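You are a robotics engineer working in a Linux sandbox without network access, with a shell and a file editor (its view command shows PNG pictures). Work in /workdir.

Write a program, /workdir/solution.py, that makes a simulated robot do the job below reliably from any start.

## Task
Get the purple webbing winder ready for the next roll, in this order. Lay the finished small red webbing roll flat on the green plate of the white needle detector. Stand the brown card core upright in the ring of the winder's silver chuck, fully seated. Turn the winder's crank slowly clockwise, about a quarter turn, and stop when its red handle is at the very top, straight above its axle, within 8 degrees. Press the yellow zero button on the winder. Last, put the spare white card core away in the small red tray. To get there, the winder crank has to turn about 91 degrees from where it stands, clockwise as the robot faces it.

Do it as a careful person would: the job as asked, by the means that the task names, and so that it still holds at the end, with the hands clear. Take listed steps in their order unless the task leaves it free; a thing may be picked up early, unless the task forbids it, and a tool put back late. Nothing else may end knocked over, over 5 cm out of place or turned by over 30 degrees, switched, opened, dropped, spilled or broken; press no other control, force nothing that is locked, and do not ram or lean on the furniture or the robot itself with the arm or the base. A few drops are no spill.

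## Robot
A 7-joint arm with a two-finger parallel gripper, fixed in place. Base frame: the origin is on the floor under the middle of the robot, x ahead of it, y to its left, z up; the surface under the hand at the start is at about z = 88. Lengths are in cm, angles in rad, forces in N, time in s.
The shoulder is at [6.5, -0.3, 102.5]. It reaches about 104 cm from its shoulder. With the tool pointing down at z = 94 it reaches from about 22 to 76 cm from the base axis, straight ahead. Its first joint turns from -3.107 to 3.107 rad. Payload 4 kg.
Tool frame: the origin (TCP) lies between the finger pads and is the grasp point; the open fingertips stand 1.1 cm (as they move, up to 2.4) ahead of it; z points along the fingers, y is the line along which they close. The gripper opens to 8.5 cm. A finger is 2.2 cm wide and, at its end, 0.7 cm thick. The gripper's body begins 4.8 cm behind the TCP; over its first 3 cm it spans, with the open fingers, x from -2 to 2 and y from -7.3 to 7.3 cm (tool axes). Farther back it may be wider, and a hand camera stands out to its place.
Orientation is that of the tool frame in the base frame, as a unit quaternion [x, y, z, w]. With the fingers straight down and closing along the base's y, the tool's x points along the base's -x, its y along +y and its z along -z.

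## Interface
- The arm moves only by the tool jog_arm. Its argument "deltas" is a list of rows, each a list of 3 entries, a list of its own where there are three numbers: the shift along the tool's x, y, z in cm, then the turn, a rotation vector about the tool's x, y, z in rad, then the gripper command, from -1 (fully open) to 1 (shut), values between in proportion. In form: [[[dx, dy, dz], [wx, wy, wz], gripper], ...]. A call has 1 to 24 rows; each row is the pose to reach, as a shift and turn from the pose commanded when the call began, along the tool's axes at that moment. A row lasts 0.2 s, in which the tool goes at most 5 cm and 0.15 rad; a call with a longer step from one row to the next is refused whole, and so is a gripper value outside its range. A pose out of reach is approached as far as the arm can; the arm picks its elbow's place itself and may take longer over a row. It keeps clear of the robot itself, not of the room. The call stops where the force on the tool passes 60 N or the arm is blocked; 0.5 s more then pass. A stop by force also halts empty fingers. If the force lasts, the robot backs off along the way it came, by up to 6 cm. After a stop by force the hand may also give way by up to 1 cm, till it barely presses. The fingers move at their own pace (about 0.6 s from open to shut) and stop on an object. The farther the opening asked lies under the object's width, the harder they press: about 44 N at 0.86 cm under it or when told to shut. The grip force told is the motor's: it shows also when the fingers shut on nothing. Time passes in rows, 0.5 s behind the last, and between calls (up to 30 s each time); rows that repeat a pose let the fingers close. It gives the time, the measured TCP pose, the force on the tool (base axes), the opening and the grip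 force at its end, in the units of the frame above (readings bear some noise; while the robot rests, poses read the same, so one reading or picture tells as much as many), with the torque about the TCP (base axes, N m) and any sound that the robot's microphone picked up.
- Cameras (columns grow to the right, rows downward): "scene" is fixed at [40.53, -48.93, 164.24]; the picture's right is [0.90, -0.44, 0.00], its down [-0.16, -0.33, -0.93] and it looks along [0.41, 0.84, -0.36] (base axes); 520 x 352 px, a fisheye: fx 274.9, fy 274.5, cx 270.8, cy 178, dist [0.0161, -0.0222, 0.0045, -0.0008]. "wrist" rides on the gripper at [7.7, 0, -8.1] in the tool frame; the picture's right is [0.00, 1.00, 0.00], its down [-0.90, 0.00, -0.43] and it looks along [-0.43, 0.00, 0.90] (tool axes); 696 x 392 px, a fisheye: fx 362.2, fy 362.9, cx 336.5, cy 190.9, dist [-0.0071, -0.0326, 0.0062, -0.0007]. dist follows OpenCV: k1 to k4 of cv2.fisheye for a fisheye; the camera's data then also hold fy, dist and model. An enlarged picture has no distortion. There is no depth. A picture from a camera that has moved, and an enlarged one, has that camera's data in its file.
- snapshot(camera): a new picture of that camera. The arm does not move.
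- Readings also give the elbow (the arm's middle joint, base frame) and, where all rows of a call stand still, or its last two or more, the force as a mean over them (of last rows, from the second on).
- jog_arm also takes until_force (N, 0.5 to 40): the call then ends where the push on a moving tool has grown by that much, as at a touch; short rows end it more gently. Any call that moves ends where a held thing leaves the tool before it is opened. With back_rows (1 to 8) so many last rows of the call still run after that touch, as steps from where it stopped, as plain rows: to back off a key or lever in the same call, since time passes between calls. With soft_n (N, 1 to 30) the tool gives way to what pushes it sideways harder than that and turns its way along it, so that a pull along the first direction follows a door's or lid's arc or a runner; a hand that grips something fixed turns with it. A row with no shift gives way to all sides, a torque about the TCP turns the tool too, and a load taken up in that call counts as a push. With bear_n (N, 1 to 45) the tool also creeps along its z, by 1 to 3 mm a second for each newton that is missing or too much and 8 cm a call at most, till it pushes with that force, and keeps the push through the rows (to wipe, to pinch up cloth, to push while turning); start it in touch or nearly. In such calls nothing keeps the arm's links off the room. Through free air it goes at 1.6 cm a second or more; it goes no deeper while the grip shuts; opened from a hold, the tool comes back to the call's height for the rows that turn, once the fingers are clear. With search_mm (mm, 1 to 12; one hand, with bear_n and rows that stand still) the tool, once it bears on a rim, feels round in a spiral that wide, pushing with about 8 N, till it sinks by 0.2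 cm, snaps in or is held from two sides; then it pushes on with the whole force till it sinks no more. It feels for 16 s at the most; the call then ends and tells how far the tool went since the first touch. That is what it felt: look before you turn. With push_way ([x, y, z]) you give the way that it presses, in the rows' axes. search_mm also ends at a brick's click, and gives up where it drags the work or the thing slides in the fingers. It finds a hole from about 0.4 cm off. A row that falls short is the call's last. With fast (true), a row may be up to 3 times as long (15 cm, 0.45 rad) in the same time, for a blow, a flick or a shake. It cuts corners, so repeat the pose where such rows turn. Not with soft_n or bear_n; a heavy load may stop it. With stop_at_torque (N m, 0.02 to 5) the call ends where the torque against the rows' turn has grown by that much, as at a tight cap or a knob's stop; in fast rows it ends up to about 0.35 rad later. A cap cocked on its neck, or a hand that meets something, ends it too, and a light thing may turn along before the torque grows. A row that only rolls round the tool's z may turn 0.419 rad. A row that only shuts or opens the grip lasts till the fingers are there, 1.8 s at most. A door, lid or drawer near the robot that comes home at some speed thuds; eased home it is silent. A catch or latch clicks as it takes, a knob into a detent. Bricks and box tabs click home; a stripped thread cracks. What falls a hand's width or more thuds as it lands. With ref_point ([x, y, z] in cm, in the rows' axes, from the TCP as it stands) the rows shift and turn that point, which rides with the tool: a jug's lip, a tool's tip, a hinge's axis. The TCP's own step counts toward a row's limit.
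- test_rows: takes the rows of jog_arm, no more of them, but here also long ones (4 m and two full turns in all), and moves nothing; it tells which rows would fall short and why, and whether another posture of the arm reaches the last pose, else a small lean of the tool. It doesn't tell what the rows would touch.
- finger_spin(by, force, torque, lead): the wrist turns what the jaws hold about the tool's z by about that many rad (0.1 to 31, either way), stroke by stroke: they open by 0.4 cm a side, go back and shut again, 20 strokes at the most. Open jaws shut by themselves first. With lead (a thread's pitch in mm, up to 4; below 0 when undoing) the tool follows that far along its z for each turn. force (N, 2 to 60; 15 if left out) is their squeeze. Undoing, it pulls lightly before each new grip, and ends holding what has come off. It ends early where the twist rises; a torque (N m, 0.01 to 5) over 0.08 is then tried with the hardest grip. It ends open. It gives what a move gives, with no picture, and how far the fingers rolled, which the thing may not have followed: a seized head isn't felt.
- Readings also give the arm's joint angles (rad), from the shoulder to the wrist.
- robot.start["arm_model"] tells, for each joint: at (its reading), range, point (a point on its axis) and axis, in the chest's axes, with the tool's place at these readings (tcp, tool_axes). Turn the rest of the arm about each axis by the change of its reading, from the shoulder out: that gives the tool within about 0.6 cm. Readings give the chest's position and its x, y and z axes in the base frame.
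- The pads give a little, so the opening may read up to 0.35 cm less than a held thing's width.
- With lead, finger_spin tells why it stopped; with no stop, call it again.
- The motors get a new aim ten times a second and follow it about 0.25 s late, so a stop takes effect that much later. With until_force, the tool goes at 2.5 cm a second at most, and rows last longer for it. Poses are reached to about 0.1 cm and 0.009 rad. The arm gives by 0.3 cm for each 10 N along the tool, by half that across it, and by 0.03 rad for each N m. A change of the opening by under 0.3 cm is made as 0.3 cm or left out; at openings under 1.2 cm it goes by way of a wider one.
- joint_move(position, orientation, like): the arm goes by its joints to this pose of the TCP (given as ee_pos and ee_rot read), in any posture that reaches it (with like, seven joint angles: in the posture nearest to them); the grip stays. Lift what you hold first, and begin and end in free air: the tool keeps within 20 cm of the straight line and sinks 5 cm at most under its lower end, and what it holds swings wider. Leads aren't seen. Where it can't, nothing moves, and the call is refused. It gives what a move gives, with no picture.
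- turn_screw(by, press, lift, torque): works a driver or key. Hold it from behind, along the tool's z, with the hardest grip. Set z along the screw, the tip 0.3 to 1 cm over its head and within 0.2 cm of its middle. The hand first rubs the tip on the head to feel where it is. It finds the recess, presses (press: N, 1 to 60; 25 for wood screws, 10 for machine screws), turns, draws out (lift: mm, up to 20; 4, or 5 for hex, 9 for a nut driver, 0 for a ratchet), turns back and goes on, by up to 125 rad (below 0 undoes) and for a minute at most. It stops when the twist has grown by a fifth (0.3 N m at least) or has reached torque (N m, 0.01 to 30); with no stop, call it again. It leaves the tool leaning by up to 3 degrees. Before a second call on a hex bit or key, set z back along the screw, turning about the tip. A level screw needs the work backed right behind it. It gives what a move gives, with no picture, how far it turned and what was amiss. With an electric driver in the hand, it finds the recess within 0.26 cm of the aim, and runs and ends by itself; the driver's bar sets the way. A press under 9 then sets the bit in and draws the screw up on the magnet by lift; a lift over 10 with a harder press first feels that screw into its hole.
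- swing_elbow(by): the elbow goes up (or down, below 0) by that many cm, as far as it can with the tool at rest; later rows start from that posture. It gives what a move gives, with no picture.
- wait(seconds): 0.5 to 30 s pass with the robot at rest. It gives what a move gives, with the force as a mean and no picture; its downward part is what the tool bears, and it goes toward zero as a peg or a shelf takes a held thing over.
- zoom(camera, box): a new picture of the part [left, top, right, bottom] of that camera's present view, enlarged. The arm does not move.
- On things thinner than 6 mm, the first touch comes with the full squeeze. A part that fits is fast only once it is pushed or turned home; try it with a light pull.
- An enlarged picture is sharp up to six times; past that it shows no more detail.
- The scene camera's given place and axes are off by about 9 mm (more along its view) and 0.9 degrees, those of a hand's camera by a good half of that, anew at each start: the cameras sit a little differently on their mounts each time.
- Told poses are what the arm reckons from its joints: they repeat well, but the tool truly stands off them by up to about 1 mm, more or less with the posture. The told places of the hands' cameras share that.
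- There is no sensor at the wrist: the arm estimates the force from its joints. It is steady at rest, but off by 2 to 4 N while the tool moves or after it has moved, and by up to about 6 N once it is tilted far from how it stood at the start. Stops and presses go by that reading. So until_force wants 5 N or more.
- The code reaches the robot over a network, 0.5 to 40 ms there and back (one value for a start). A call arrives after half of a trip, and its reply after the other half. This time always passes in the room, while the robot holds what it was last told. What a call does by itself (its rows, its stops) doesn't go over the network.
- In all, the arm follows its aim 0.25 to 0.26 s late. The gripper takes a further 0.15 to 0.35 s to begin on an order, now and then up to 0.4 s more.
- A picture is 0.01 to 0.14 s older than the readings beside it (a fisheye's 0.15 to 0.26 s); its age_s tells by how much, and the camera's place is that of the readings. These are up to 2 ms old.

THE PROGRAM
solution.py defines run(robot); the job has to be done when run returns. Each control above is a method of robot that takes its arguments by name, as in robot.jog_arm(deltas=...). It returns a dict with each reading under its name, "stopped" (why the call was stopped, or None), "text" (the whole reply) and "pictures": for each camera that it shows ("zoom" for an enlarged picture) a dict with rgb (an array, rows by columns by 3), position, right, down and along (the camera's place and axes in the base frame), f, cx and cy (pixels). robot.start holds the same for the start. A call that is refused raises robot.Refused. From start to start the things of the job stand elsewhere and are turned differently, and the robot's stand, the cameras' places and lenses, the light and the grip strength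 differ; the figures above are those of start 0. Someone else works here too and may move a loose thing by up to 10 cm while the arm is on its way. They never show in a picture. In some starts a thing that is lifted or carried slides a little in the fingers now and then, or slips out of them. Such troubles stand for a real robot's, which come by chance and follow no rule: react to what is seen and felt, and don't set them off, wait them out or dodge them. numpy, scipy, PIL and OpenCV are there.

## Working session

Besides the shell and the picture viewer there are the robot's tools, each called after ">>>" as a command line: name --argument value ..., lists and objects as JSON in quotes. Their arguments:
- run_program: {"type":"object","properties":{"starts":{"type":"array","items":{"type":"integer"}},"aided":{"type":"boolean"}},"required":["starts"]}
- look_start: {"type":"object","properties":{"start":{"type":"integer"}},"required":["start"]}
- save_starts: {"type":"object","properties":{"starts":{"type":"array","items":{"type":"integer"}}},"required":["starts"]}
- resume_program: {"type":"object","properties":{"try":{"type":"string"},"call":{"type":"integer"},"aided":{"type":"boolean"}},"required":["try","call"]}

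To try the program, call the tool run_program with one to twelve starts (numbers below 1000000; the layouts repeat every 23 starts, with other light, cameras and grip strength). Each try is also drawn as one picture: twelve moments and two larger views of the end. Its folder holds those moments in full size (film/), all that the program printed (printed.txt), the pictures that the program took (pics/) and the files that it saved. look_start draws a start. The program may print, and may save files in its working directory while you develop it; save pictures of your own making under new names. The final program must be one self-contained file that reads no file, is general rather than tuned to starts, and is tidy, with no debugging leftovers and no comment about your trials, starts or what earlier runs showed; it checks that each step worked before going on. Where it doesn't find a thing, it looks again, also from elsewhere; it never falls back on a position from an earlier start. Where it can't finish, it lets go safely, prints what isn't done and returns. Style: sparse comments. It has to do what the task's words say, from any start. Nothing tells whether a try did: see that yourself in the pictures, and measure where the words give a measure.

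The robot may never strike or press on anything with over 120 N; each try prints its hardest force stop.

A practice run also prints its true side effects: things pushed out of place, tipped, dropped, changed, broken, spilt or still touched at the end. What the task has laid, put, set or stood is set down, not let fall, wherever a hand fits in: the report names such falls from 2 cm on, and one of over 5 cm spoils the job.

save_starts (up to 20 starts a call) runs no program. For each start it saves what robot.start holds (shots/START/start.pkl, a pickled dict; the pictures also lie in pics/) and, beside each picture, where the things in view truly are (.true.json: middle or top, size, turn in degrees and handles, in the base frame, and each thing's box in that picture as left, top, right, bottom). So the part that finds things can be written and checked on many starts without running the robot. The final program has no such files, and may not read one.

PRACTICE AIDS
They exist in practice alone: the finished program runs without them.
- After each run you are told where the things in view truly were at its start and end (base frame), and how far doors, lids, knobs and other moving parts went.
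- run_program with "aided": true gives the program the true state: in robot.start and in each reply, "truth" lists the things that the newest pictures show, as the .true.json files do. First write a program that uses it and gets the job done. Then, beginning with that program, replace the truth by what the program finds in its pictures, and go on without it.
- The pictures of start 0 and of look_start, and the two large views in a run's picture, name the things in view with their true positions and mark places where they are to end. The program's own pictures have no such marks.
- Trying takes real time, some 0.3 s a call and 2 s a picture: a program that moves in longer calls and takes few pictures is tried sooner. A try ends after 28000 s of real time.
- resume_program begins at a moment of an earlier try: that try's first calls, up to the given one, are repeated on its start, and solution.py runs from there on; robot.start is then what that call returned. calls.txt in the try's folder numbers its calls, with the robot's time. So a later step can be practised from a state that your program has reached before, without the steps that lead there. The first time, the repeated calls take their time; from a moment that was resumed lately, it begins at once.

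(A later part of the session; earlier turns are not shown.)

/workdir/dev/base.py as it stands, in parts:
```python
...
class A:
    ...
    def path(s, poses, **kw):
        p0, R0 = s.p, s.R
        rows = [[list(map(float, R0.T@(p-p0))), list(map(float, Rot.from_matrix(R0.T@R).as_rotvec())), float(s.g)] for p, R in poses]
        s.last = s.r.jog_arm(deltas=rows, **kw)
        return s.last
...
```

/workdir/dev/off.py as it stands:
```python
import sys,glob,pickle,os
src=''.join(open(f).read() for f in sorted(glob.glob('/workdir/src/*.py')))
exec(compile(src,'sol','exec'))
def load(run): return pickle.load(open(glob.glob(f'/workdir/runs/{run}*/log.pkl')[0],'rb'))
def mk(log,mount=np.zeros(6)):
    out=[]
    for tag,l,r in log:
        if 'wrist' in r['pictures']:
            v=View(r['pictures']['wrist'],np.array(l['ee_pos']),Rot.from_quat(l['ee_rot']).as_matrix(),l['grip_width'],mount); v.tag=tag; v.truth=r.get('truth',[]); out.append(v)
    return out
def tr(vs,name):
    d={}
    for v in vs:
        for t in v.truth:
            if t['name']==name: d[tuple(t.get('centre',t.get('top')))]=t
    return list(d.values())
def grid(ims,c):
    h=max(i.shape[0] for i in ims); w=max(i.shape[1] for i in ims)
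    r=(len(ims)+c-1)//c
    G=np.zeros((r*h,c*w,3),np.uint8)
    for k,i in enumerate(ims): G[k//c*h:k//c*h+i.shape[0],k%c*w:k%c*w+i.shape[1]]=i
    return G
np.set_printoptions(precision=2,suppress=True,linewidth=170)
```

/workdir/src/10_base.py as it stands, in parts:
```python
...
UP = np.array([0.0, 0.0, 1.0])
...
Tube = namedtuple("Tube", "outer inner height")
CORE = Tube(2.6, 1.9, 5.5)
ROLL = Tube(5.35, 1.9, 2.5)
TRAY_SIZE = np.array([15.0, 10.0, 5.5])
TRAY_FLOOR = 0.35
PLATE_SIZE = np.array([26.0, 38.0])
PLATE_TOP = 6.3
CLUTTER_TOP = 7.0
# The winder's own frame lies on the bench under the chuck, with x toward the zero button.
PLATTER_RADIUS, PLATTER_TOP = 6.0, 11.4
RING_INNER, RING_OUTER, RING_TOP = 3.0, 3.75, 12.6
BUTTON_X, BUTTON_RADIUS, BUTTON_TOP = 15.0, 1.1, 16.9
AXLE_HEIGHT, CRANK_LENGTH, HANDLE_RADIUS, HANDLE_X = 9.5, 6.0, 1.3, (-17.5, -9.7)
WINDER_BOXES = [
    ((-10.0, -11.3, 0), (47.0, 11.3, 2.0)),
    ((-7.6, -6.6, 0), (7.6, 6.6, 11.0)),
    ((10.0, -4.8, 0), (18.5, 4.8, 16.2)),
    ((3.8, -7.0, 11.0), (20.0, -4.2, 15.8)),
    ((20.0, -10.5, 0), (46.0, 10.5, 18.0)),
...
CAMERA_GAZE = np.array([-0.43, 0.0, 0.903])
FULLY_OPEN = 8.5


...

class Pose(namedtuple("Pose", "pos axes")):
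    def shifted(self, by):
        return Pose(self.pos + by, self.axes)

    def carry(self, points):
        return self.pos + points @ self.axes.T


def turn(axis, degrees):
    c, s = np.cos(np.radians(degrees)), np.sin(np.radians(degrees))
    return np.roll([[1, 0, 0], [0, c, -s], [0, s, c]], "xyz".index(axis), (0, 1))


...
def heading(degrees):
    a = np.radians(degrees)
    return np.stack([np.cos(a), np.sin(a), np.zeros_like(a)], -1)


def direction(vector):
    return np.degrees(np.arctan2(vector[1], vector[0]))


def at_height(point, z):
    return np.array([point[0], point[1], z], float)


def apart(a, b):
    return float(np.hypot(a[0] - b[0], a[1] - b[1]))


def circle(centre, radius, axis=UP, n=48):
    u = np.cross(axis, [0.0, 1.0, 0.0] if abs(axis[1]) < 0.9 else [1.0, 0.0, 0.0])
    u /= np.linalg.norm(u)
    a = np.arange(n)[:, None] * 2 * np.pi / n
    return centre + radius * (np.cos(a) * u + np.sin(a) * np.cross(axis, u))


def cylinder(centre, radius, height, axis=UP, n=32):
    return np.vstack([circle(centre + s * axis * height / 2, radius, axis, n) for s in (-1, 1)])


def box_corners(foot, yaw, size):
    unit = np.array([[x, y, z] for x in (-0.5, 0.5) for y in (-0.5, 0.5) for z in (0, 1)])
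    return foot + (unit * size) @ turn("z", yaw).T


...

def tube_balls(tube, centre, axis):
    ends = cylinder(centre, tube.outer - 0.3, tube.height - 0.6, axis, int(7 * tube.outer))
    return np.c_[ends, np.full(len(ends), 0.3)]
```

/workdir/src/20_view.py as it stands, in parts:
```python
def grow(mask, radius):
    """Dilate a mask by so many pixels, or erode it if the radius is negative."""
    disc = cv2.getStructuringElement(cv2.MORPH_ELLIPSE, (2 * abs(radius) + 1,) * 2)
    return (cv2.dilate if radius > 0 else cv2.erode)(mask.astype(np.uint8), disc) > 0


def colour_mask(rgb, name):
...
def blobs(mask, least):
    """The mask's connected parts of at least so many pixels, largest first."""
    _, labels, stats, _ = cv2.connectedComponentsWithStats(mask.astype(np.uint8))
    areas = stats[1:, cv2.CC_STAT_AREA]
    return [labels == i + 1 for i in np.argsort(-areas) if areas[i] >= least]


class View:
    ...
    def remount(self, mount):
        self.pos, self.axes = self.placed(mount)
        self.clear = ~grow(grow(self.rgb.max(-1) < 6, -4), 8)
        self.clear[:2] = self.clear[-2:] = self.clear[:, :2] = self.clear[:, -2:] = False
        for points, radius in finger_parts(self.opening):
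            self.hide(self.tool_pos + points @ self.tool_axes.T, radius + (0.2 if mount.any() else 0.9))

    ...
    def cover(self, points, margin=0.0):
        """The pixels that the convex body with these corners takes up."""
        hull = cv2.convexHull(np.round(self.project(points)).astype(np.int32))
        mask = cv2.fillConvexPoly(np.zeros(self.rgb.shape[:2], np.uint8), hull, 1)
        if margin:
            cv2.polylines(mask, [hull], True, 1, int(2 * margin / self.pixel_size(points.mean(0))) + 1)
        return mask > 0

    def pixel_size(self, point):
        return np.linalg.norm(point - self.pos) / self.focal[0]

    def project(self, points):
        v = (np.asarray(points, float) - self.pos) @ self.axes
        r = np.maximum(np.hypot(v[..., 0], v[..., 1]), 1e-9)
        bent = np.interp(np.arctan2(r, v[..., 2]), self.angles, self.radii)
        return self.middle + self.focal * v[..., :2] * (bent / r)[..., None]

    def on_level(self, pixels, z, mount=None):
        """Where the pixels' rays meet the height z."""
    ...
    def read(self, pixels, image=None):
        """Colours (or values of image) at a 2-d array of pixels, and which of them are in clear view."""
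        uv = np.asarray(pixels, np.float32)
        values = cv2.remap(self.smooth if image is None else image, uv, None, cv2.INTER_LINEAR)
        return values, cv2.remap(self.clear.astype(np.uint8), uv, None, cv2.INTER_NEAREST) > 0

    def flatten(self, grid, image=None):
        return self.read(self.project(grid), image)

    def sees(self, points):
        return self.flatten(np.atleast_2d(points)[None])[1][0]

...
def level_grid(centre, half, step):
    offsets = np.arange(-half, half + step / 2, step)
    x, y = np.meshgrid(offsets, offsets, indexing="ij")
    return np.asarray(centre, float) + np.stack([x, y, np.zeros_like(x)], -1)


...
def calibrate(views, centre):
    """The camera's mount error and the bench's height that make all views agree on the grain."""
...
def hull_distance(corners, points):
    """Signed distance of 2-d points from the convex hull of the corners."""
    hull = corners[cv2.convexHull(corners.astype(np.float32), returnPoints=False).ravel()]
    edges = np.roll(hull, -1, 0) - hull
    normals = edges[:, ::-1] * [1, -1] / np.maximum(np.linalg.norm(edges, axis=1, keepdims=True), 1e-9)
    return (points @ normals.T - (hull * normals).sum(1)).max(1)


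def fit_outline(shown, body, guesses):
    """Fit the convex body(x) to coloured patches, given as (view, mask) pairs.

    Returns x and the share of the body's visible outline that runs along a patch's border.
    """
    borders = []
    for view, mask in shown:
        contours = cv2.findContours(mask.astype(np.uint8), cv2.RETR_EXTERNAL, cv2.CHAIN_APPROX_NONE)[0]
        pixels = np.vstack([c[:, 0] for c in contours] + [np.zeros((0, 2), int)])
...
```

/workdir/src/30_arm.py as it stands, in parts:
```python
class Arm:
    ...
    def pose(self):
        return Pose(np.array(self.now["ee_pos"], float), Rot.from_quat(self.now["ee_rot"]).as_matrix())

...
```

View /workdir/v/a.png

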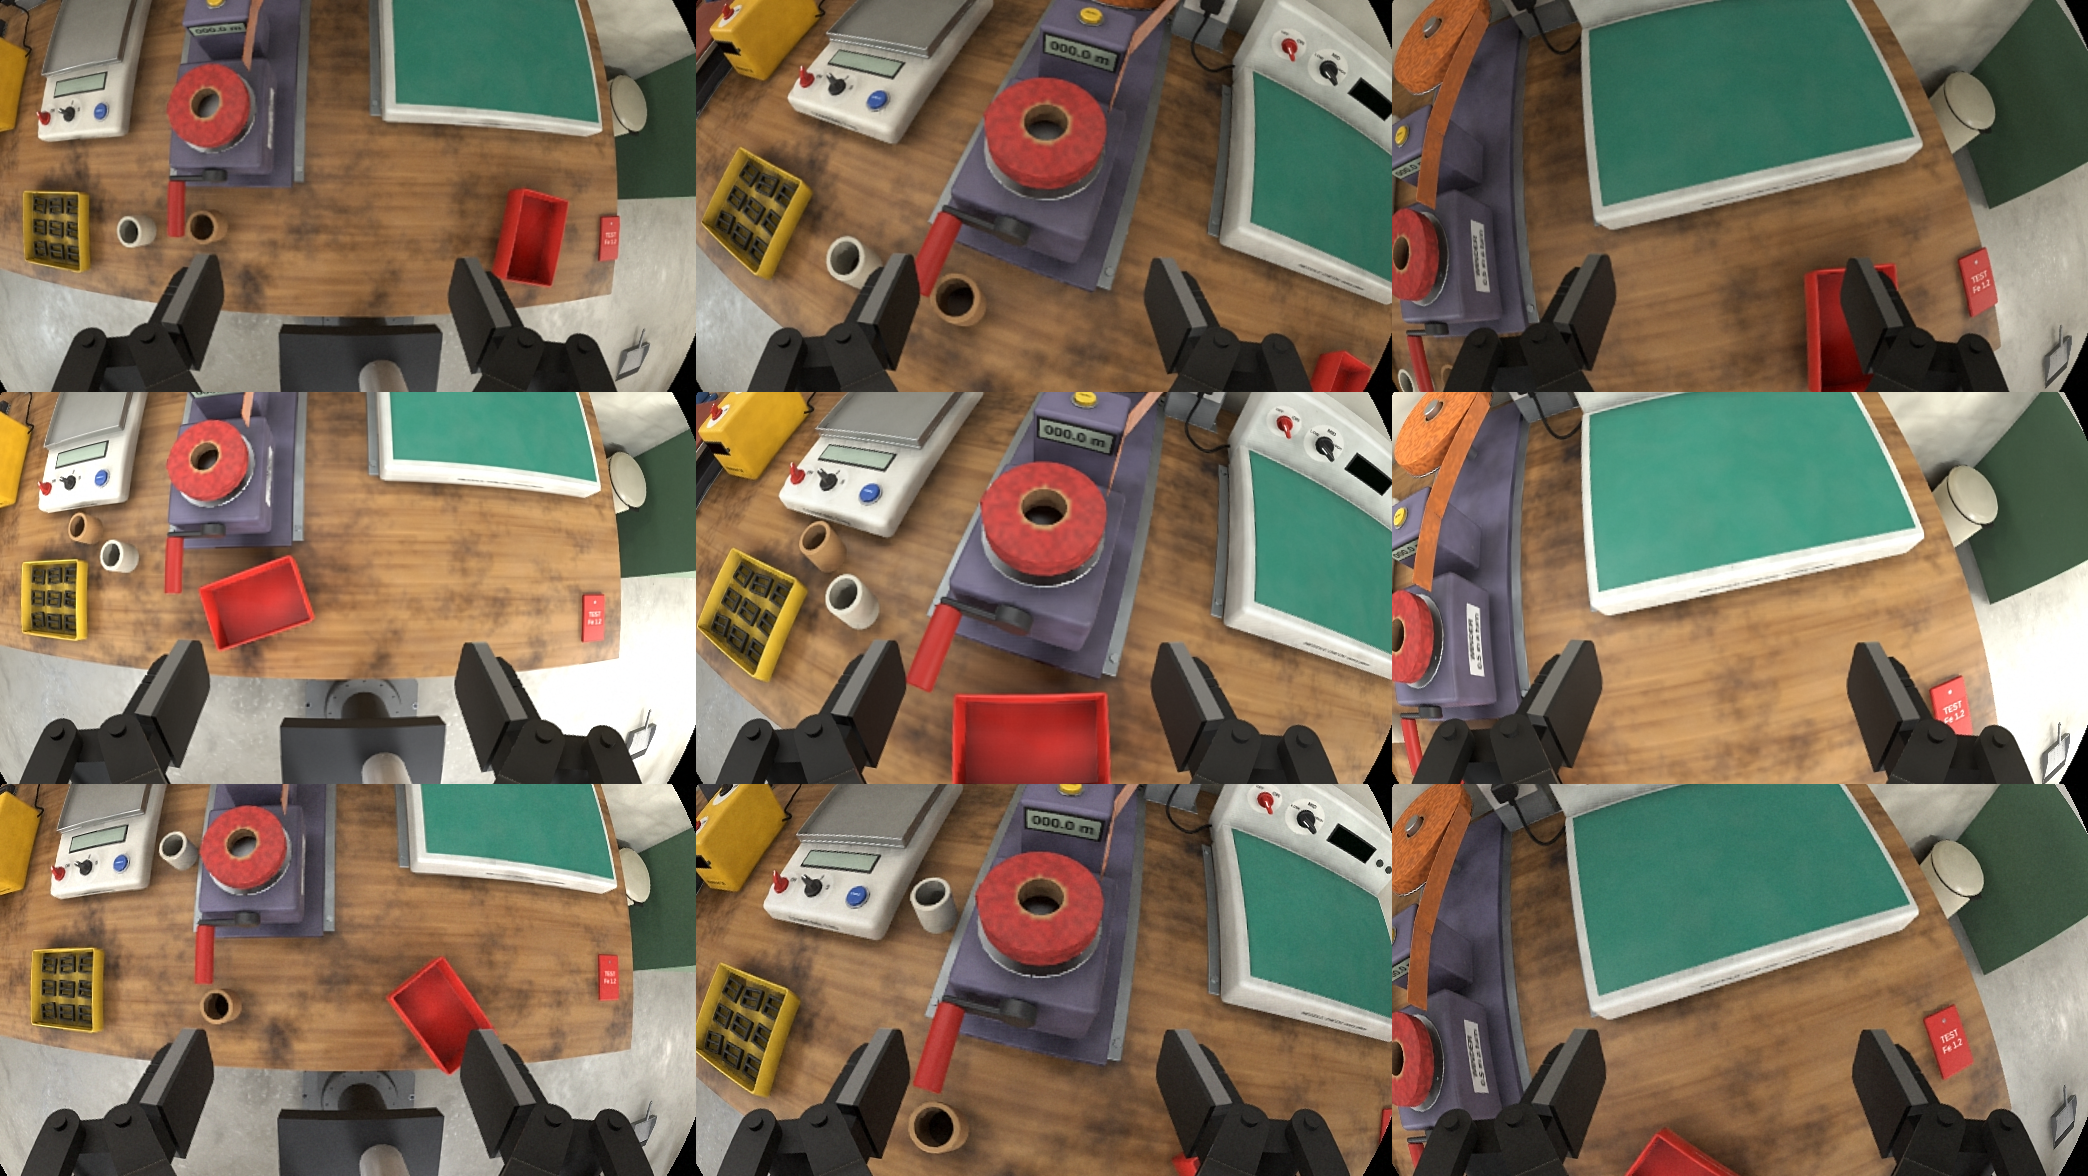

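```bash
cd /workdir && python3 - <<'E'
s=open('src/20_view.py').read()
i=s.index('def fit_outline')
s=s[:i]+'''def fit_outline(view, patch, body, guesses):
    """Fit the convex body(x) to a coloured patch.

    Returns x and the shares of the body's outline that are in view and that run along the patch's border.
    """
    contours = cv2.findContours(patch.astype(np.uint8), cv2.RETR_EXTERNAL, cv2.CHAIN_APPROX_NONE)[0]
    pixels = np.vstack([c[:, 0] for c in contours] + [np.zeros((0, 2), int)])
    pixels = pixels[grow(view.clear, -1)[pixels[:, 1], pixels[:, 0]]]
    if len(pixels) < 15:
        return Fit(np.array(guesses[0], float), 0.0, 0.0)

    def flat(points):
        v = (points - view.pos) @ view.axes
        return view.focal[0] * v[:, :2] / np.maximum(v[:, 2:], 0.1)

    border = flat(view.on_level(pixels, view.pos[2] - 10))
    fits = []
    for x in guesses:
        for scale in (6, 1.5):
            fit = least_squares(lambda x: hull_distance(flat(body(x)), border[::2]) + 0.5, x,
                                loss="cauchy", f_scale=scale, x_scale="jac", max_nfev=25)
            x = fit.x
        fits.append(fit)
    x = min(fits, key=lambda fit: fit.cost).x
    corners = body(x)
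    ring = corners[cv2.convexHull(flat(corners).astype(np.float32), returnPoints=False).ravel()]
    outline = np.vstack([np.linspace(a, b, int(np.linalg.norm(b - a) / 0.3) + 1, endpoint=False)
                         for a, b in zip(ring, np.roll(ring, -1, 0))])
    seen = view.sees(outline)
    gaps = np.linalg.norm(flat(outline)[:, None] - border, axis=-1).min(1)
    return Fit(x, seen.mean(), (seen & (gaps < max(2.5, 0.3 / view.pixel_size(corners.mean(0))))).mean())


def rim_edges(view, rim, reach):
    """Along a circle: the strongest edge within reach of it, its normal, and where there is one."""
    steps = np.linspace(-reach, reach, 33)
    pixels = view.project(np.stack([circle(rim.centre, rim.radius + s, rim.axis, 72) for s in steps], 1))
    rgb, seen = view.read(pixels)
    slope = np.gradient(np.log(rgb + 25), axis=1)
    slope = slope.mean(-1) if rim.dark_inside else np.linalg.norm(slope, axis=-1) / np.sqrt(3)
    slope = cv2.GaussianBlur(slope, (5, 3), 0) * (1 - 0.4 * (steps / reach) ** 2)
    best, rows = slope.argmax(1), np.arange(72)
    stride = pixels[:, 17] - pixels[:, 16]
    length = np.maximum(np.linalg.norm(stride, axis=1), 1e-9)
    found = seen.all(1) & (best > 0) & (best < 32) & (slope[rows, best] > 0.008 * length)
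    return pixels[rows, best], stride / length[:, None], found, seen.all(1).mean()


def fit_rims(views, rims, x, reaches=(0.55, 0.3)):
    """Fit the circles rims(x) to the edges in the views; returns like fit_outline."""
    x = np.array(x, float)
    for reach in reaches:
        edges = [[rim_edges(view, rim, reach) for rim in rims(x)] for view in views]

        def misses(x):
            return np.concatenate([
                ((view.project(circle(rim.centre, rim.radius, rim.axis, 72)) - edge) * normal).sum(1)[found]
                / max(1.0, 0.1 / view.pixel_size(rim.centre))
                for view, row in zip(views, edges) for rim, (edge, normal, found, _) in zip(rims(x), row)])

        if len(misses(x)) < 20:
            return Fit(x, 0.0, 0.0)
        x = least_squares(misses, x, loss="cauchy", f_scale=2 * reach, x_scale="jac", max_nfev=20).x
    seen = [rim[3] for row in edges for rim in row]
    return Fit(x, np.mean(seen), (abs(misses(x)) < 1.0).sum() / (72 * len(seen)))


def ring_scores(view, grid, axis):
    """For each point of a grid: by how much nearly all of a core's end face there outshines its hole."""
    bright = np.log(view.smooth.mean(-1) + 15)
    u, v = circle(np.zeros(3), 1.0, axis, 4)[:2]
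    middle, along_u, along_v = [p.astype(np.float32) for p in (
        view.project(grid), *((view.project(grid + w) - view.project(grid - w)) / 2 for w in (u, v)))]
    rises = []
    for c, s, _ in heading(np.arange(0, 360, 18)):
        (hole, a), (face, b) = [view.read(middle + float(r * c) * along_u + float(r * s) * along_v, bright)
                                for r in (CORE.inner - 0.4, (CORE.inner + CORE.outer) / 2)]
        rises.append(np.where(a & b, face - hole, 9))
    rises = np.sort(rises, 0)
    count = (rises < 9).sum(0)
    sight = view.pos - grid
    facing = sight @ axis > 0.35 * np.linalg.norm(sight, axis=-1)
    return np.where(facing & (count >= 11), np.take_along_axis(rises, count[None] // 4, 0)[0], -9)


def peaks(scores, least, most):
    tops = np.argwhere((scores >= cv2.dilate(scores, np.ones((11, 11)))) & (scores > least))
    return sorted(map(tuple, tops), key=lambda p: -scores[p])[:most]
'''
open('src/20_view.py','w').write(s)
s=open('src/10_base.py').read()
s=s.replace('''class Pose(''','''Rim = namedtuple("Rim", "centre radius axis dark_inside")
Lie = namedtuple("Lie", "centre axis")


class Fit(namedtuple("Fit", "x seen met")):
    def good(self, least_seen, least_met):
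        return self.seen >= least_seen and self.met >= least_met * self.seen


class Pose(''')
s=s.replace("CORE = Tube(2.6, 1.9, 5.5)","CORE = Tube(2.58, 1.9, 5.5)").replace("Tube(5.35,","Tube(5.4,").replace("6.0, 11.4","5.87, 11.4").replace("3.0, 3.75, 12.6","3.1, 3.8, 12.6")
open('src/10_base.py','w').write(s)
E
cat > t5.py <<'E'
exec(open('dev/off.py').read())
import time
def calibrated(run):
    f=f'/tmp/cal_{run}.pkl'
    V=mk(load(run))
    if not os.path.exists(f):
        c=np.array(tr(V[:4],'small webbing roll')[0]['centre']); pickle.dump(calibrate(V[:4],c+[-12,0,0]),open(f,'wb'))
    m,z,n=pickle.load(open(f,'rb'))
    for v in V: v.remount(m)
    return V,z
RUNS=[d.split('/')[1] for d in sorted(glob.glob('runs/010_*'))]
if __name__=='__main__':
  rows=[]
  for run in RUNS:
    V,z=calibrated(run); C=[np.array(t['centre']) for t in tr(V,'card core')]
    for k,v in enumerate(V):
        t=time.time()
        g=level_grid(v.on_level(v.middle,z+5.5),45,0.3); sc=ring_scores(v,g,UP); got=set()
        for p in peaks(sc,0.03,10):
            f=fit_rims([v],lambda x:[Rim(at_height(x,z+5.5),CORE.inner,UP,True),Rim(at_height(x,z+5.5),CORE.outer,UP,False)],g[p][:2])
            d=[apart(f.x,c) for c in C]; i=int(np.argmin(d))
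            col,ok=v.flatten(circle(at_height(f.x,z+5.5),2.25)[None]); col=np.median(col[ok],0) if ok.any() else np.zeros(3)
            hsv=cv2.cvtColor(col[None,None].astype(np.float32)/255,cv2.COLOR_RGB2HSV)[0,0]
            if d[i]<1: got.add(i)
            rows.append((d[i]<1,run,k,sc[p],f.seen,f.met/max(f.seen,.01),d[i],*hsv,*f.x))
        for i,c in enumerate(C):
            if i not in got and v.sees(circle(c+[0,0,2.8],2.25)).mean()>.7: print('missed',run,k,c,sc[tuple(np.round((c[:2]-g[0,0,:2])/.3).astype(int).clip(0,300))])
  print(time.time()-t)
  T_=np.array([r[3:] for r in rows if r[0]]); print(len(T_)); print(np.percentile(T_,[0,5,25,50,75,95,100],axis=0))
  for r in sorted([r for r in rows if r[0]],key=lambda r:r[5])[:6]: print('T',r[1],r[2],np.array(r[3:]))
  for r in sorted([r for r in rows if not r[0]],key=lambda r:-r[5])[:14]: print('F',r[1],r[2],np.array(r[3:]))
E
python3 t5.py
```

```text
missed 010_start0 1 [39.4 30.4 90.7] 0.10101509
missed 010_start1 0 [55.  56.7 90.7] -0.09694338
missed 010_start18 0 [55.  56.7 90.7] -0.09694338
missed 010_start5 0 [40.3 30.1 90.7] -0.016710758
missed 010_start9 0 [42.6 56.6 90.7] -0.10880947
0.8875601291656494
69
[[ 0.21  0.65  0.69  0.01 27.49  0.04  0.51 23.18 23.34]
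 [ 0.58  0.88  0.85  0.04 29.6   0.07  0.61 25.16 24.76]
 [ 0.73  1.    0.95  0.11 30.71  0.14  0.71 37.4  36.3 ]
 [ 0.88  1.    0.97  0.15 34.27  0.26  0.8  41.13 43.25]
 [ 1.06  1.    0.99  0.18 43.98  0.49  0.87 49.35 47.62]
 [ 1.17  1.    1.    0.22 56.57  0.53  0.98 65.34 56.63]
 [ 1.26  1.    1.    0.29 58.94  0.54  1.   65.55 56.72]]
T 010_start5 3 [ 0.21  1.    0.69  0.15 34.63  0.26  0.89 40.15 30.11]
T 010_start5 1 [ 0.95  1.    0.71  0.17 36.2   0.26  0.84 40.13 30.1 ]
T 010_start9 1 [ 0.85  1.    0.84  0.21 30.73  0.51  0.81 41.19 36.38]
T 010_start0 3 [ 1.11  1.    0.85  0.04 27.49  0.5   0.61 39.44 30.39]
T 010_start4 1 [ 0.78  1.    0.85  0.18 36.    0.26  0.87 57.99 42.98]
T 010_start9 0 [ 0.84  1.    0.88  0.25 32.48  0.49  0.69 41.17 36.31]
F 010_start20 0 [ 0.12  1.    0.94  7.52 33.3   0.6   0.54 33.08 51.48]
F 010_start9 0 [ 0.1   0.58  0.93 37.4  34.3   0.3   0.47 79.24 49.1 ]
F 010_start9 0 [ 0.1   1.    0.92 28.18 31.74  0.52  0.49 69.7  48.86]
F 010_start9 4 [ 0.09  1.    0.91 58.01 22.87  0.73  0.65 99.4  37.34]
F 010_start9 0 [ 0.39  1.    0.88 23.28 20.54  0.44  0.52 64.65 37.55]
F 010_start9 0 [ 0.11  1.    0.87 19.76 31.87  0.49  0.53 60.83 48.98]
F 010_start0 0 [ 0.11  1.    0.85  9.   34.43  0.61  0.54 33.42 51.75]
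F 010_start15 0 [ 0.43  1.    0.85 24.9  44.42  0.59  0.56 46.62 52.91]
F 010_start5 0 [ 0.14  1.    0.85  4.24 29.6   0.63  0.49 39.98 46.81]
F 010_start4 0 [ 0.12  1.    0.83  4.54 31.38  0.67  0.51 35.64 51.28]
F 010_start4 0 [ 0.12  1.    0.83  4.43 33.88  0.28  0.52 61.67 45.28]
F 010_start5 0 [ 0.38  1.    0.83 10.43 39.12  0.69  0.68 41.67 52.9 ]
F 010_start7 0 [ 0.15  1.    0.83 10.25 31.07  0.65  0.37 35.35 51.12]
F 010_start8 0 [ 0.14  1.    0.83  7.49 37.12  0.63  0.4  28.71 51.88]
```

```bash
cd /workdir && sed -i "s#glob.glob(f'/workdir/runs/{run}\*/log.pkl')\[0\]#sorted(glob.glob(f'/workdir/runs/{run}*/log.pkl'),key=len)[0]#" dev/off.py && rm /tmp/cal_*; cat > t6.py <<'E'
exec(open('t5.py').read().split("if __name__")[0])
rows=[]
for run in RUNS:
    V,z=calibrated(run); C=[np.array(t['centre']) for t in tr(V,'card core')]
    for k,v in enumerate(V):
        wood=np.median(np.log(v.smooth[colour_mask(v.rgb,'brown')&v.clear]+1),0)
        g=level_grid(v.on_level(v.middle,z+5.5),45,0.3); sc=ring_scores(v,g,UP); got=set()
        for p in peaks(sc,0.08,10):
            f=fit_rims([v],lambda x:[Rim(at_height(x,z+5.5),CORE.inner,UP,True),Rim(at_height(x,z+5.5),CORE.outer,UP,False)],g[p][:2])
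            d=[apart(f.x,c) for c in C]; i=int(np.argmin(d))
            col,ok=v.flatten(np.stack([circle(at_height(f.x,z+5.5),r) for r in (1.5,2.24)])); ok=ok.all(0)
            if ok.sum()<20: continue
            L=np.log(col[:,ok]+1); face=np.median(L[1],0); rise=np.percentile((L[1]-L[0]).mean(-1),[25,50])
            rough=np.percentile(abs(L[1]-face).max(-1),70); e=face-wood
            rows.append((d[i]<1,run,k,sc[p],f.met/max(f.seen,.01),*rise,rough,e[0]-e[2],e[0]-e[1],e.mean(),*f.x))
T_=np.array([r[3:] for r in rows if r[0]]); print(len(T_),'score met rise25 rise50 rough R/B R/G bright')
print(np.percentile(T_[T_[:,5]>-.35],[0,5,50,95,100],axis=0));print(np.percentile(T_[T_[:,5]<-.35],[0,5,50,95,100],axis=0))
for r in sorted([r for r in rows if not r[0] and r[4]>.6],key=lambda r:-r[5])[:14]: print('F',r[1],r[2],np.array(r[3:]))
for r in sorted([r for r in rows if r[0]],key=lambda r:r[5])[:5]: print('T',r[1],r[2],np.array(r[3:]))
E
python3 t6.py
```

```text
70 score met rise25 rise50 rough R/B R/G bright
[[ 0.5   0.84  0.6   0.85  0.02 -0.18 -0.08  0.13 23.18 23.34]
 [ 0.63  0.87  0.68  1.12  0.02 -0.16 -0.08  0.17 23.21 23.38]
 [ 1.01  0.97  1.18  1.48  0.05 -0.1  -0.05  0.32 37.43 36.32]
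 [ 1.18  1.    1.45  1.73  0.26 -0.03 -0.01  0.44 46.45 49.85]
 [ 1.26  1.    1.48  1.79  0.38 -0.02  0.    0.55 54.85 56.72]]
[[ 0.21  0.69 -0.17  0.87  0.01 -0.62 -0.29  0.48 25.15 30.1 ]
 [ 0.59  0.81  0.55  0.93  0.02 -0.61 -0.28  0.53 25.19 34.72]
 [ 0.76  0.97  0.8   1.21  0.04 -0.56 -0.26  0.69 49.35 43.01]
 [ 1.13  1.    1.28  1.6   0.11 -0.51 -0.24  0.8  65.53 56.53]
 [ 1.2   1.    1.32  1.81  1.05 -0.48 -0.23  0.91 65.55 56.62]]
F 010_start0 1 [ 0.16  0.79  0.89  0.97  0.11 -0.58 -0.25  0.75 58.31 68.59]
F 010_start8 0 [ 0.55  0.67  0.74  0.92  0.67 -0.07  0.   -0.33 52.33 30.4 ]
F 010_start1 1 [ 0.58  0.7   0.61  0.87  0.61 -0.82 -0.34  0.08 12.83 23.59]
F 010_start20 0 [ 0.48  0.66  0.51  0.66  0.51 -0.27 -0.13  0.07 58.76 31.44]
F 010_start18 1 [ 0.47  0.62  0.49  0.98  0.78 -0.7  -0.32  0.36 12.33 25.12]
F 010_start9 0 [ 0.39  0.88  0.45  0.59  0.43 -0.16  0.04 -0.1  64.65 37.55]
F 010_start15 2 [ 0.48  0.62  0.45  0.54  0.1  -0.69 -0.3   0.81 63.25 46.68]
F 010_start0 1 [ 0.36  0.67  0.41  0.91  0.86 -0.75 -0.33  0.01 10.41 25.12]
F 010_start1 1 [ 0.27  0.69  0.37  0.49  0.65 -0.14  0.05 -0.13 66.26 16.29]
F 010_start1 3 [ 0.34  0.7   0.36  0.86  1.   -0.74 -0.32 -0.39 14.92 20.28]
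F 010_start18 0 [ 0.51  0.71  0.36  0.68  0.4  -0.04  0.01 -0.3  64.28 30.79]
F 010_start4 1 [ 0.5   0.62  0.36  0.7   0.35 -0.34 -0.05  0.42 53.29 69.28]
F 010_start9 3 [ 0.18  0.64  0.34  0.65  0.76 -0.57 -0.23  0.12  9.67 20.53]
F 010_start15 2 [ 0.37  0.62  0.33  0.45  0.43  0.2  -0.13 -0.19 46.25 56.16]
T 010_start5 3 [ 0.21  0.69 -0.17  1.3   1.05 -0.53 -0.24  0.64 40.15 30.11]
T 010_start5 1 [ 0.95  0.71  0.49  1.6   0.14 -0.5  -0.23  0.63 40.13 30.1 ]
T 010_start18 2 [ 0.62  0.97  0.58  1.    0.02 -0.58 -0.28  0.79 49.35 47.65]
T 010_start7 2 [ 0.59  0.96  0.58  0.95  0.03 -0.62 -0.27  0.8  25.16 52.29]
T 010_start18 0 [ 0.62  0.97  0.58  1.17  0.04 -0.59 -0.28  0.59 49.29 47.65]
```

```bash
cd /workdir && python3 - <<'E'
s=open('src/20_view.py').read()
a=s.index('def rim_edges'); b=s.index('def ring_scores')
s=s[:a]+'''def rim_edges(view, rim, reach):
    """Along a circle: the strongest edge within reach of it, its normal, and where there is one."""
    steps = np.linspace(-reach, reach, 33)
    pixels = view.project(np.stack([rim.points(s) for s in steps], 1))
    rgb, seen = view.read(pixels)
    seen = seen.all(1) & rim.shows
    slope = np.gradient(np.log(rgb + 25), axis=1)
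    slope = slope.mean(-1) if rim.dark_inside else np.linalg.norm(slope, axis=-1) / np.sqrt(3)
    slope = cv2.GaussianBlur(slope, (5, 3), 0) * (1 - 0.4 * (steps / reach) ** 2)
    best, rows = slope.argmax(1), np.arange(len(pixels))
    stride = pixels[:, 17] - pixels[:, 16]
    length = np.maximum(np.linalg.norm(stride, axis=1), 1e-9)
    found = seen & (best > 0) & (best < 32) & (slope[rows, best] > 0.008 * length)
    return pixels[rows, best], stride / length[:, None], found, seen.mean()


def fit_rims(views, rims, x, reaches=(0.55, 0.3)):
    """Fit the circles rims(x, eye) to the edges in the views; returns like fit_outline."""
    x = np.array(x, float)
    for reach in reaches:
        edges = [[rim_edges(view, rim, reach) for rim in rims(x, view.pos)] for view in views]

        def misses(x):
            return np.concatenate([
                ((view.project(rim.points()) - edge) * normal).sum(1)[found]
                * min(1.0, view.pixel_size(rim.centre) / 0.08)
                for view, row in zip(views, edges) for rim, (edge, normal, found, _) in zip(rims(x, view.pos), row)])

        if len(misses(x)) < 20:
            return Fit(x, 0.0, 0.0)
        x = least_squares(misses, x, loss="cauchy", f_scale=2 * reach, x_scale="jac", max_nfev=20).x
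    seen = [rim[3] for row in edges for rim in row]
    return Fit(x, np.mean(seen), (abs(misses(x)) < 1.0).sum() / (RIM_POINTS * len(seen)))


'''+s[b:]
open('src/20_view.py','w').write(s)
s=open('src/10_base.py').read()
s=s.replace('''Rim = namedtuple("Rim", "centre radius axis dark_inside")
Lie = namedtuple("Lie", "centre axis")
''','''Lie = namedtuple("Lie", "centre axis")


class Rim(namedtuple("Rim", "centre radius axis dark_inside shows", defaults=(UP, False, True))):
    def points(self, wider=0.0):
        return circle(self.centre, self.radius + wider, self.axis, RIM_POINTS)
''').replace("FULLY_OPEN = 8.5","FULLY_OPEN = 8.5\nRIM_POINTS = 72")
s=s.replace('''def circle(centre, radius, axis=UP, n=48):
    u = np.cross(axis, [0.0, 1.0, 0.0] if abs(axis[1]) < 0.9 else [1.0, 0.0, 0.0])
    u /= np.linalg.norm(u)
    a = np.arange(n)[:, None] * 2 * np.pi / n
    return centre + radius * (np.cos(a) * u + np.sin(a) * np.cross(axis, u))
''','''def unit(vector):
    return vector / np.linalg.norm(vector)


def slant(axis):
    return np.degrees(np.arccos(min(abs(axis[2]), 1.0)))


def upright_to(axis):
    """The least rotation that takes the vertical to the axis."""
    x, y, z = axis
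    k = 1 / max(1 + z, 1e-9)
    return np.array([[1 - k * x * x, -k * x * y, x], [-k * x * y, 1 - k * y * y, y], [-x, -y, z]])


def circle(centre, radius, axis=UP, n=48):
    return centre + radius * heading(np.arange(n) * 360 / n) @ upright_to(axis).T
''')
s=s.replace('''    unit = np.array([[x, y, z] for x in (-0.5, 0.5) for y in (-0.5, 0.5) for z in (0, 1)])
    return foot + (unit * size)''','''    corners = np.array([[x, y, z] for x in (-0.5, 0.5) for y in (-0.5, 0.5) for z in (0, 1)])
    return foot + (corners * size)''')
s=s.replace('''def tube_balls(tube, centre, axis):
    ends = cylinder(centre, tube.outer - 0.3, tube.height - 0.6, axis, int(7 * tube.outer))''','''def tube_balls(tube, lie):
    ends = cylinder(lie.centre, tube.outer - 0.3, tube.height - 0.6, lie.axis, int(7 * tube.outer))''')
open('src/10_base.py','w').write(s)
E
cat > src/25_find.py <<'E'


def patches(view, colour, z, least, most):
    """Patches of a colour, each with its points at the height z, whose area there lies in the range."""
    for patch in blobs(colour_mask(view.rgb, colour) & view.clear, 20):
        points = view.on_level(np.argwhere(patch)[:, ::-1], z)[:, :2].astype(np.float32)
        if least < cv2.contourArea(cv2.convexHull(points)) < most and apart(points.mean(0), view.pos) < 70:
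            yield patch, points


def best_fit(fits, least_seen, least_met):
    return max((fit for fit in fits if fit.good(least_seen, least_met)), key=lambda fit: fit.met, default=None)


def find_roll(view, z):
    """The roll, lying flat with its middle at the height z."""
    def body(x):
        return cylinder(at_height(x, z), ROLL.outer, ROLL.height)

    fit = best_fit([fit_outline(view, patch, body, [points.mean(0)])
                    for patch, points in patches(view, "red", z, 45, 220)], 0.5, 0.7)
    return fit and Lie(at_height(fit.x, z), UP)


def find_tray(view, bench):
    """The tray's foot and yaw."""
    def body(x):
        return box_corners(at_height(x, bench), x[2], TRAY_SIZE)

    fits = []
    for patch, points in patches(view, "red", bench + TRAY_SIZE[2] / 2, 70, 450):
        middle, _, yaw = cv2.minAreaRect(points)
        fits.append(fit_outline(view, patch, body, [[*middle, yaw + k] for k in (0, 45, 90, 135)]))
    fit = best_fit(fits, 0.55, 0.8)
    return fit and (at_height(fit.x, bench), fit.x[2])


def find_plate(view, bench):
    """The middle, yaw and size of what shows of the green plate; its x points away from the robot."""
    for _, points in patches(view, "green", bench + PLATE_TOP, 450, 1400):
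        (x, y), size, yaw = cv2.minAreaRect(points)
        quarters = round((direction([x, y]) - yaw) / 90)
        if min(size) > 18 and max(size) < 45:
            return np.array([x, y, bench + PLATE_TOP]), yaw + 90 * quarters, np.roll(size, quarters)
    return None


def find_button(view, chuck):
    """The top of the yellow button behind the chuck, whose foot on the bench is given."""
    top = chuck[2] + BUTTON_TOP

    def body(x):
        return cylinder(at_height(x, top - 0.4), BUTTON_RADIUS, 0.4)

    fit = best_fit([fit_outline(view, patch, body, [points.mean(0)])
                    for patch, points in patches(view, "yellow", top, 2, 9)
                    if abs(apart(points.mean(0), chuck) - BUTTON_X) < 2], 0.8, 0.7)
    return fit and at_height(fit.x, top)


def find_chuck(view, near):
    """The foot of the bare chuck's axis on the bench."""
    def rims(x, eye):
        return [Rim(at_height(x, near[2] + top), radius) for radius, top in (
            (PLATTER_RADIUS, PLATTER_TOP), (RING_OUTER, RING_TOP), (RING_INNER, RING_TOP))]

    fits = [fit_rims([view], rims, near[:2] + step[:2], (0.35, 0.25))
            for step in (np.zeros(3), *circle(0, 0.5, n=6))]
    fit = best_fit(fits, 0.7, 0.55)
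    return fit and at_height(fit.x, near[2])


def find_handle(view, winder):
    """The crank's angle, clockwise from the robot's left."""
    def body(x):
        return cylinder(winder.handle(x[0]), HANDLE_RADIUS, np.ptp(HANDLE_X), winder.axes[:, 0])

    red = colour_mask(view.rgb, "red") & view.clear
    covers = {angle: view.cover(body([angle])) for angle in range(-90, 270, 10)}
    likely = sorted(covers, key=lambda a: -(red & covers[a]).sum() / (covers[a].sum() + 50))[:6]
    fit = best_fit([fit_outline(view, red & grow(covers[a], 6), body, [[a]]) for a in likely], 0.6, 0.65)
    return fit and float(fit.x[0])


def tube_rims(tube, lie, eye):
    """The rims of the end that faces the eye, then what shows of the other end's."""
    axis = lie.axis * np.sign((eye - lie.centre) @ lie.axis)
    near, far = (lie.centre + s * tube.height / 2 * axis for s in (1, -1))
    inner, outer = Rim(far, tube.inner, axis), Rim(far, tube.outer, axis)
    sight = eye - inner.points()
    through = inner.points() + sight * (tube.height / (sight @ axis))[:, None] - near
    return [Rim(near, tube.inner, axis, True), Rim(near, tube.outer, axis),
            inner._replace(shows=np.linalg.norm(through, axis=1) < tube.inner - 0.3),
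            outer._replace(shows=((eye - outer.points()) * (outer.points() - far)).sum(1) > 2 * tube.outer)]


def warmth(rgb):
    return np.log((rgb[..., 0] + 1) / (rgb[..., 2] + 1))


def core_kind(view, lie, wood):
    """Which core's end face shows there, if any; wood is the warmth of the bench's colour."""
    face = tube_rims(CORE, lie, view.pos)[0]
    rgb, seen = view.flatten(np.stack([face.points(-0.4), face.points((CORE.outer - CORE.inner) / 2)]))
    if seen.all(0).mean() < 0.4:
        return None
    hole, ring = rgb[:, seen.all(0)] + 1
    colour = np.median(ring, 0)
    if np.median(np.log(ring / hole)) < 0.5 or np.median(abs(np.log(ring / colour)).max(1)) > 0.15:
        return None
    return BROWN if -0.33 < warmth(colour) - wood < 0.15 else WHITE if -0.9 < warmth(colour) - wood < 0 else None


def find_cores(view, z, wood):
    """The cores that stand with their middles at the height z, as (kind, lie), the clearest first."""
    grid = level_grid(view.on_level(view.middle, z + CORE.height / 2), 42, 0.3)
    found = []
    for spot in peaks(ring_scores(view, grid, UP), 0.1, 8):
        fit = fit_rims([view], lambda x, eye: tube_rims(CORE, Lie(at_height(x, z), UP), eye)[:2], grid[spot][:2])
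        lie = Lie(at_height(fit.x, z), UP)
        kind = fit.good(0.45, 0.66) and core_kind(view, lie, wood)
        if kind:
            found.append((fit.met, kind, lie))
    return [(kind, lie) for _, kind, lie in sorted(found, key=lambda f: -f[0])]
E
cat > src/28_room.py <<'E'


def outside(gaps):
    """Signed distance from a body, given the signed gaps along its square directions."""
    return np.linalg.norm(np.maximum(gaps, 0), axis=-1) + np.minimum(gaps.max(-1), 0)


def box_solid(origin, yaw, low, high):
    axes, middle, half = turn("z", yaw), np.add(high, low) / 2, np.subtract(high, low) / 2
    return lambda points: outside(abs((points - origin) @ axes - middle) - half)


def rod_solid(centre, axis, radius, length):
    def distance(points):
        along = (points - centre) @ axis
        across = np.linalg.norm(points - centre - along[..., None] * axis, axis=-1)
        return outside(np.stack([across - radius, abs(along) - length / 2], -1))
    return distance


def tray_solids(foot, yaw):
    x, y, z = TRAY_SIZE / [2, 2, 1]
    t = TRAY_WALL
    return [box_solid(foot, yaw, low, high) for low, high in (
        ((-x, -y, 0), (x, y, t)), ((-x, -y, 0), (t - x, y, z)), ((x - t, -y, 0), (x, y, z)),
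        ((-x, -y, 0), (x, t - y, z)), ((-x, y - t, 0), (x, y, z)))]


def detector_solids(middle, yaw, size):
    x, y = size / 2 + 2.5
    return [box_solid(middle, yaw, (-x, -y, -PLATE_TOP), (x, y, 0)),
            box_solid(middle, yaw, (x - 2.5, -y, -PLATE_TOP), (x + 15, y, PANEL_HEIGHT))]


class Winder:
    def __init__(self, chuck, button):
        self.chuck, self.button, self.yaw = chuck, button, direction(button - chuck)
        self.axes = turn("z", self.yaw)
        self.seat = chuck + (PLATTER_TOP + CORE.height / 2) * UP

    def point(self, local):
        return self.chuck + self.axes @ local

    def handle(self, angle, x=np.mean(HANDLE_X), reach=CRANK_LENGTH):
        return self.point(turn("x", angle) @ [x, reach, 0] + AXLE_HEIGHT * UP)

    def solids(self):
        return [box_solid(self.chuck, self.yaw, *box) for box in WINDER_BOXES] + [
            rod_solid(self.chuck + top / 2 * UP, UP, radius, top)
            for radius, top in ((PLATTER_RADIUS, PLATTER_TOP), (RING_OUTER, RING_TOP))]

    def crank_solids(self, angle):
        """The handle, then the crank's arm and hub."""
        ahead = self.axes[:, 0]
        return [rod_solid(self.handle(angle), ahead, HANDLE_RADIUS, np.ptp(HANDLE_X))] + [
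            rod_solid(self.handle(angle, HANDLE_X[1] + 1, reach), ahead, radius, 2.0)
            for reach, radius in ((0, 2.0), (2.5, 1.3), (4.2, 1.3), (CRANK_LENGTH, 1.3))]


class Room:
    """What the hand has to keep off: named solids, and whatever hides the bench's wood."""

    STEP = 0.5

    def __init__(self, bench, middle):
        self.grid = level_grid(at_height(middle, bench), 80, self.STEP)
        self.free = np.zeros(self.grid.shape[:2], bool)
        self.solids = {"bench": [lambda points: points[..., 2] - bench], "clutter": [self.clutter]}
        self.mark_free(self.free)

    def mark_free(self, cells):
        self.free = self.free | cells
        self.gaps = self.STEP * cv2.distanceTransform(
            grow(grow(self.free, 3), -3).astype(np.uint8), cv2.DIST_L2, cv2.DIST_MASK_PRECISE)

    def gap(self, points):
        cells = np.round((points - self.grid[0, 0])[..., :2] / self.STEP).astype(int).clip(0, len(self.grid) - 1)
        return self.gaps[cells[..., 0], cells[..., 1]]

    def clutter(self, points):
        return outside(np.stack([self.gap(points) - self.STEP, points[..., 2] - self.grid[0, 0, 2] - CLUTTER_TOP], -1))

    def note(self, view):
        wood, seen = view.flatten(self.grid, colour_mask(view.rgb, "brown").astype(np.uint8))
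        self.mark_free((wood > 0) & seen & (np.linalg.norm(self.grid - view.pos, axis=-1) < 65))

    def put(self, name, solids):
        self.solids[name] = solids
        self.mark_free(np.min([solid(self.grid) for solid in solids], 0) < 1.8)

    def distance(self, points, but=()):
        return np.min([solid(points) for name, solids in self.solids.items() if name not in but
                       for solid in solids], 0)

    def clearance(self, balls, poses, but=()):
        """The least gap that these balls, riding on the tool, leave over the poses."""
        return (self.distance(np.stack([pose.carry(balls[:, :3]) for pose in poses]), but) - balls[:, 3]).min()
E
python3 - <<'E'
s=open('/workdir/src/10_base.py').read()
s=s.replace("TRAY_FLOOR = 0.35","TRAY_WALL = 0.35").replace("PLATE_SIZE = np.array([26.0, 38.0])\nPLATE_TOP = 6.3","PLATE_TOP, PANEL_HEIGHT = 6.3, 14.0")
s=s.replace("TRAY_SIZE =",'RED, BROWN, WHITE = "red roll", "brown core", "white core"\nTUBES = {RED: ROLL, BROWN: CORE, WHITE: CORE}\nTRAY_SIZE =')
s=s.replace("15.0, 1.1, 16.9","15.0, 1.14, 16.9")
open('/workdir/src/10_base.py','w').write(s)
E
cat > t7.py <<'E'
exec(open('t5.py').read().split("if __name__")[0])
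f=lambda a:'-' if a is None else str(np.round(a,2))
for run in RUNS:
    V,z=calibrated(run); C=[np.array(t['centre']) for t in tr(V,'card core')]
    c=np.array(tr(V,'small webbing roll')[0]['centre']); ty=tr(V,'red tray')[0]; pl=tr(V,'needle detector plate')[0]['top']
    wood=np.median(warmth(V[0].smooth[colour_mask(V[0].rgb,'brown')&V[0].clear]))
    t0=time.time(); print(run)
    R=[find_roll(v,z+13.85) for v in V]; print(' roll',*[f(r and (r.centre-c)[:2]) for r in R])
    ch=at_height(R[2].centre,z)
    B=[find_button(v,ch) for v in V]; print(' button',*[f(None if b is None else (b-c-[15,0,0])[:2]) for b in B])
    W=Winder(ch,[b for b in B if b is not None][0])
    print(' handle',*[f(find_handle(v,W)) for v in V],end='')
    print(' tray',*[f(t and [*(t[0]-ty['centre'])[:2],(t[1]-ty['yaw']+90)%180-90]) for t in [find_tray(v,z) for v in V]])
    print(' plate',*[f(p and [*(p[0]-pl)[:2],p[1],*p[2]]) for p in [find_plate(v,z) for v in V]],end='')
    print(' cores',[[k[0]+str(round(min(apart(l.centre,q) for q in C),1)) for k,l in find_cores(v,z+2.75,wood)] for v in V],round(time.time()-t0,1))
E
python3 t7.py
```

```text
010_start0
 roll [0.05 0.01] [-0.04  0.07] [0.06 0.  ] [-0.06  0.03] [-0.06 -0.12]
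 button - - [0.11 0.09] - [0.01 0.01]
 handle 1.87 -5.79 1.52 1.48 - tray [ 0.04 -0.01  0.12] - - - -
 plate [-0.63  0.1   0.15 25.46 38.73] - [ 0.18  0.87  0.27 26.82 37.26] - [ 0.    0.05  0.08 26.82 38.8 ] cores [['w0.1', 'b0.1'], ['w0.1', 'w31.9'], ['w0.0', 'b0.0'], ['w0.0', 'b0.0'], []] 8.0
010_start1
 roll [ 0.1  -0.08] [0.05 0.05] [ 0.05 -0.07] [ 0.   -0.02] [ 0.1  -0.38]
 button - - - - -Traceback (most recent call last):
  File "/workdir/t7.py", line 11, in <module>
    W=Winder(ch,[b for b in B if b is not None][0])
                ~~~~~~~~~~~~~~~~~~~~~~~~~~~~~~~^^^
IndexError: list index out of range
```

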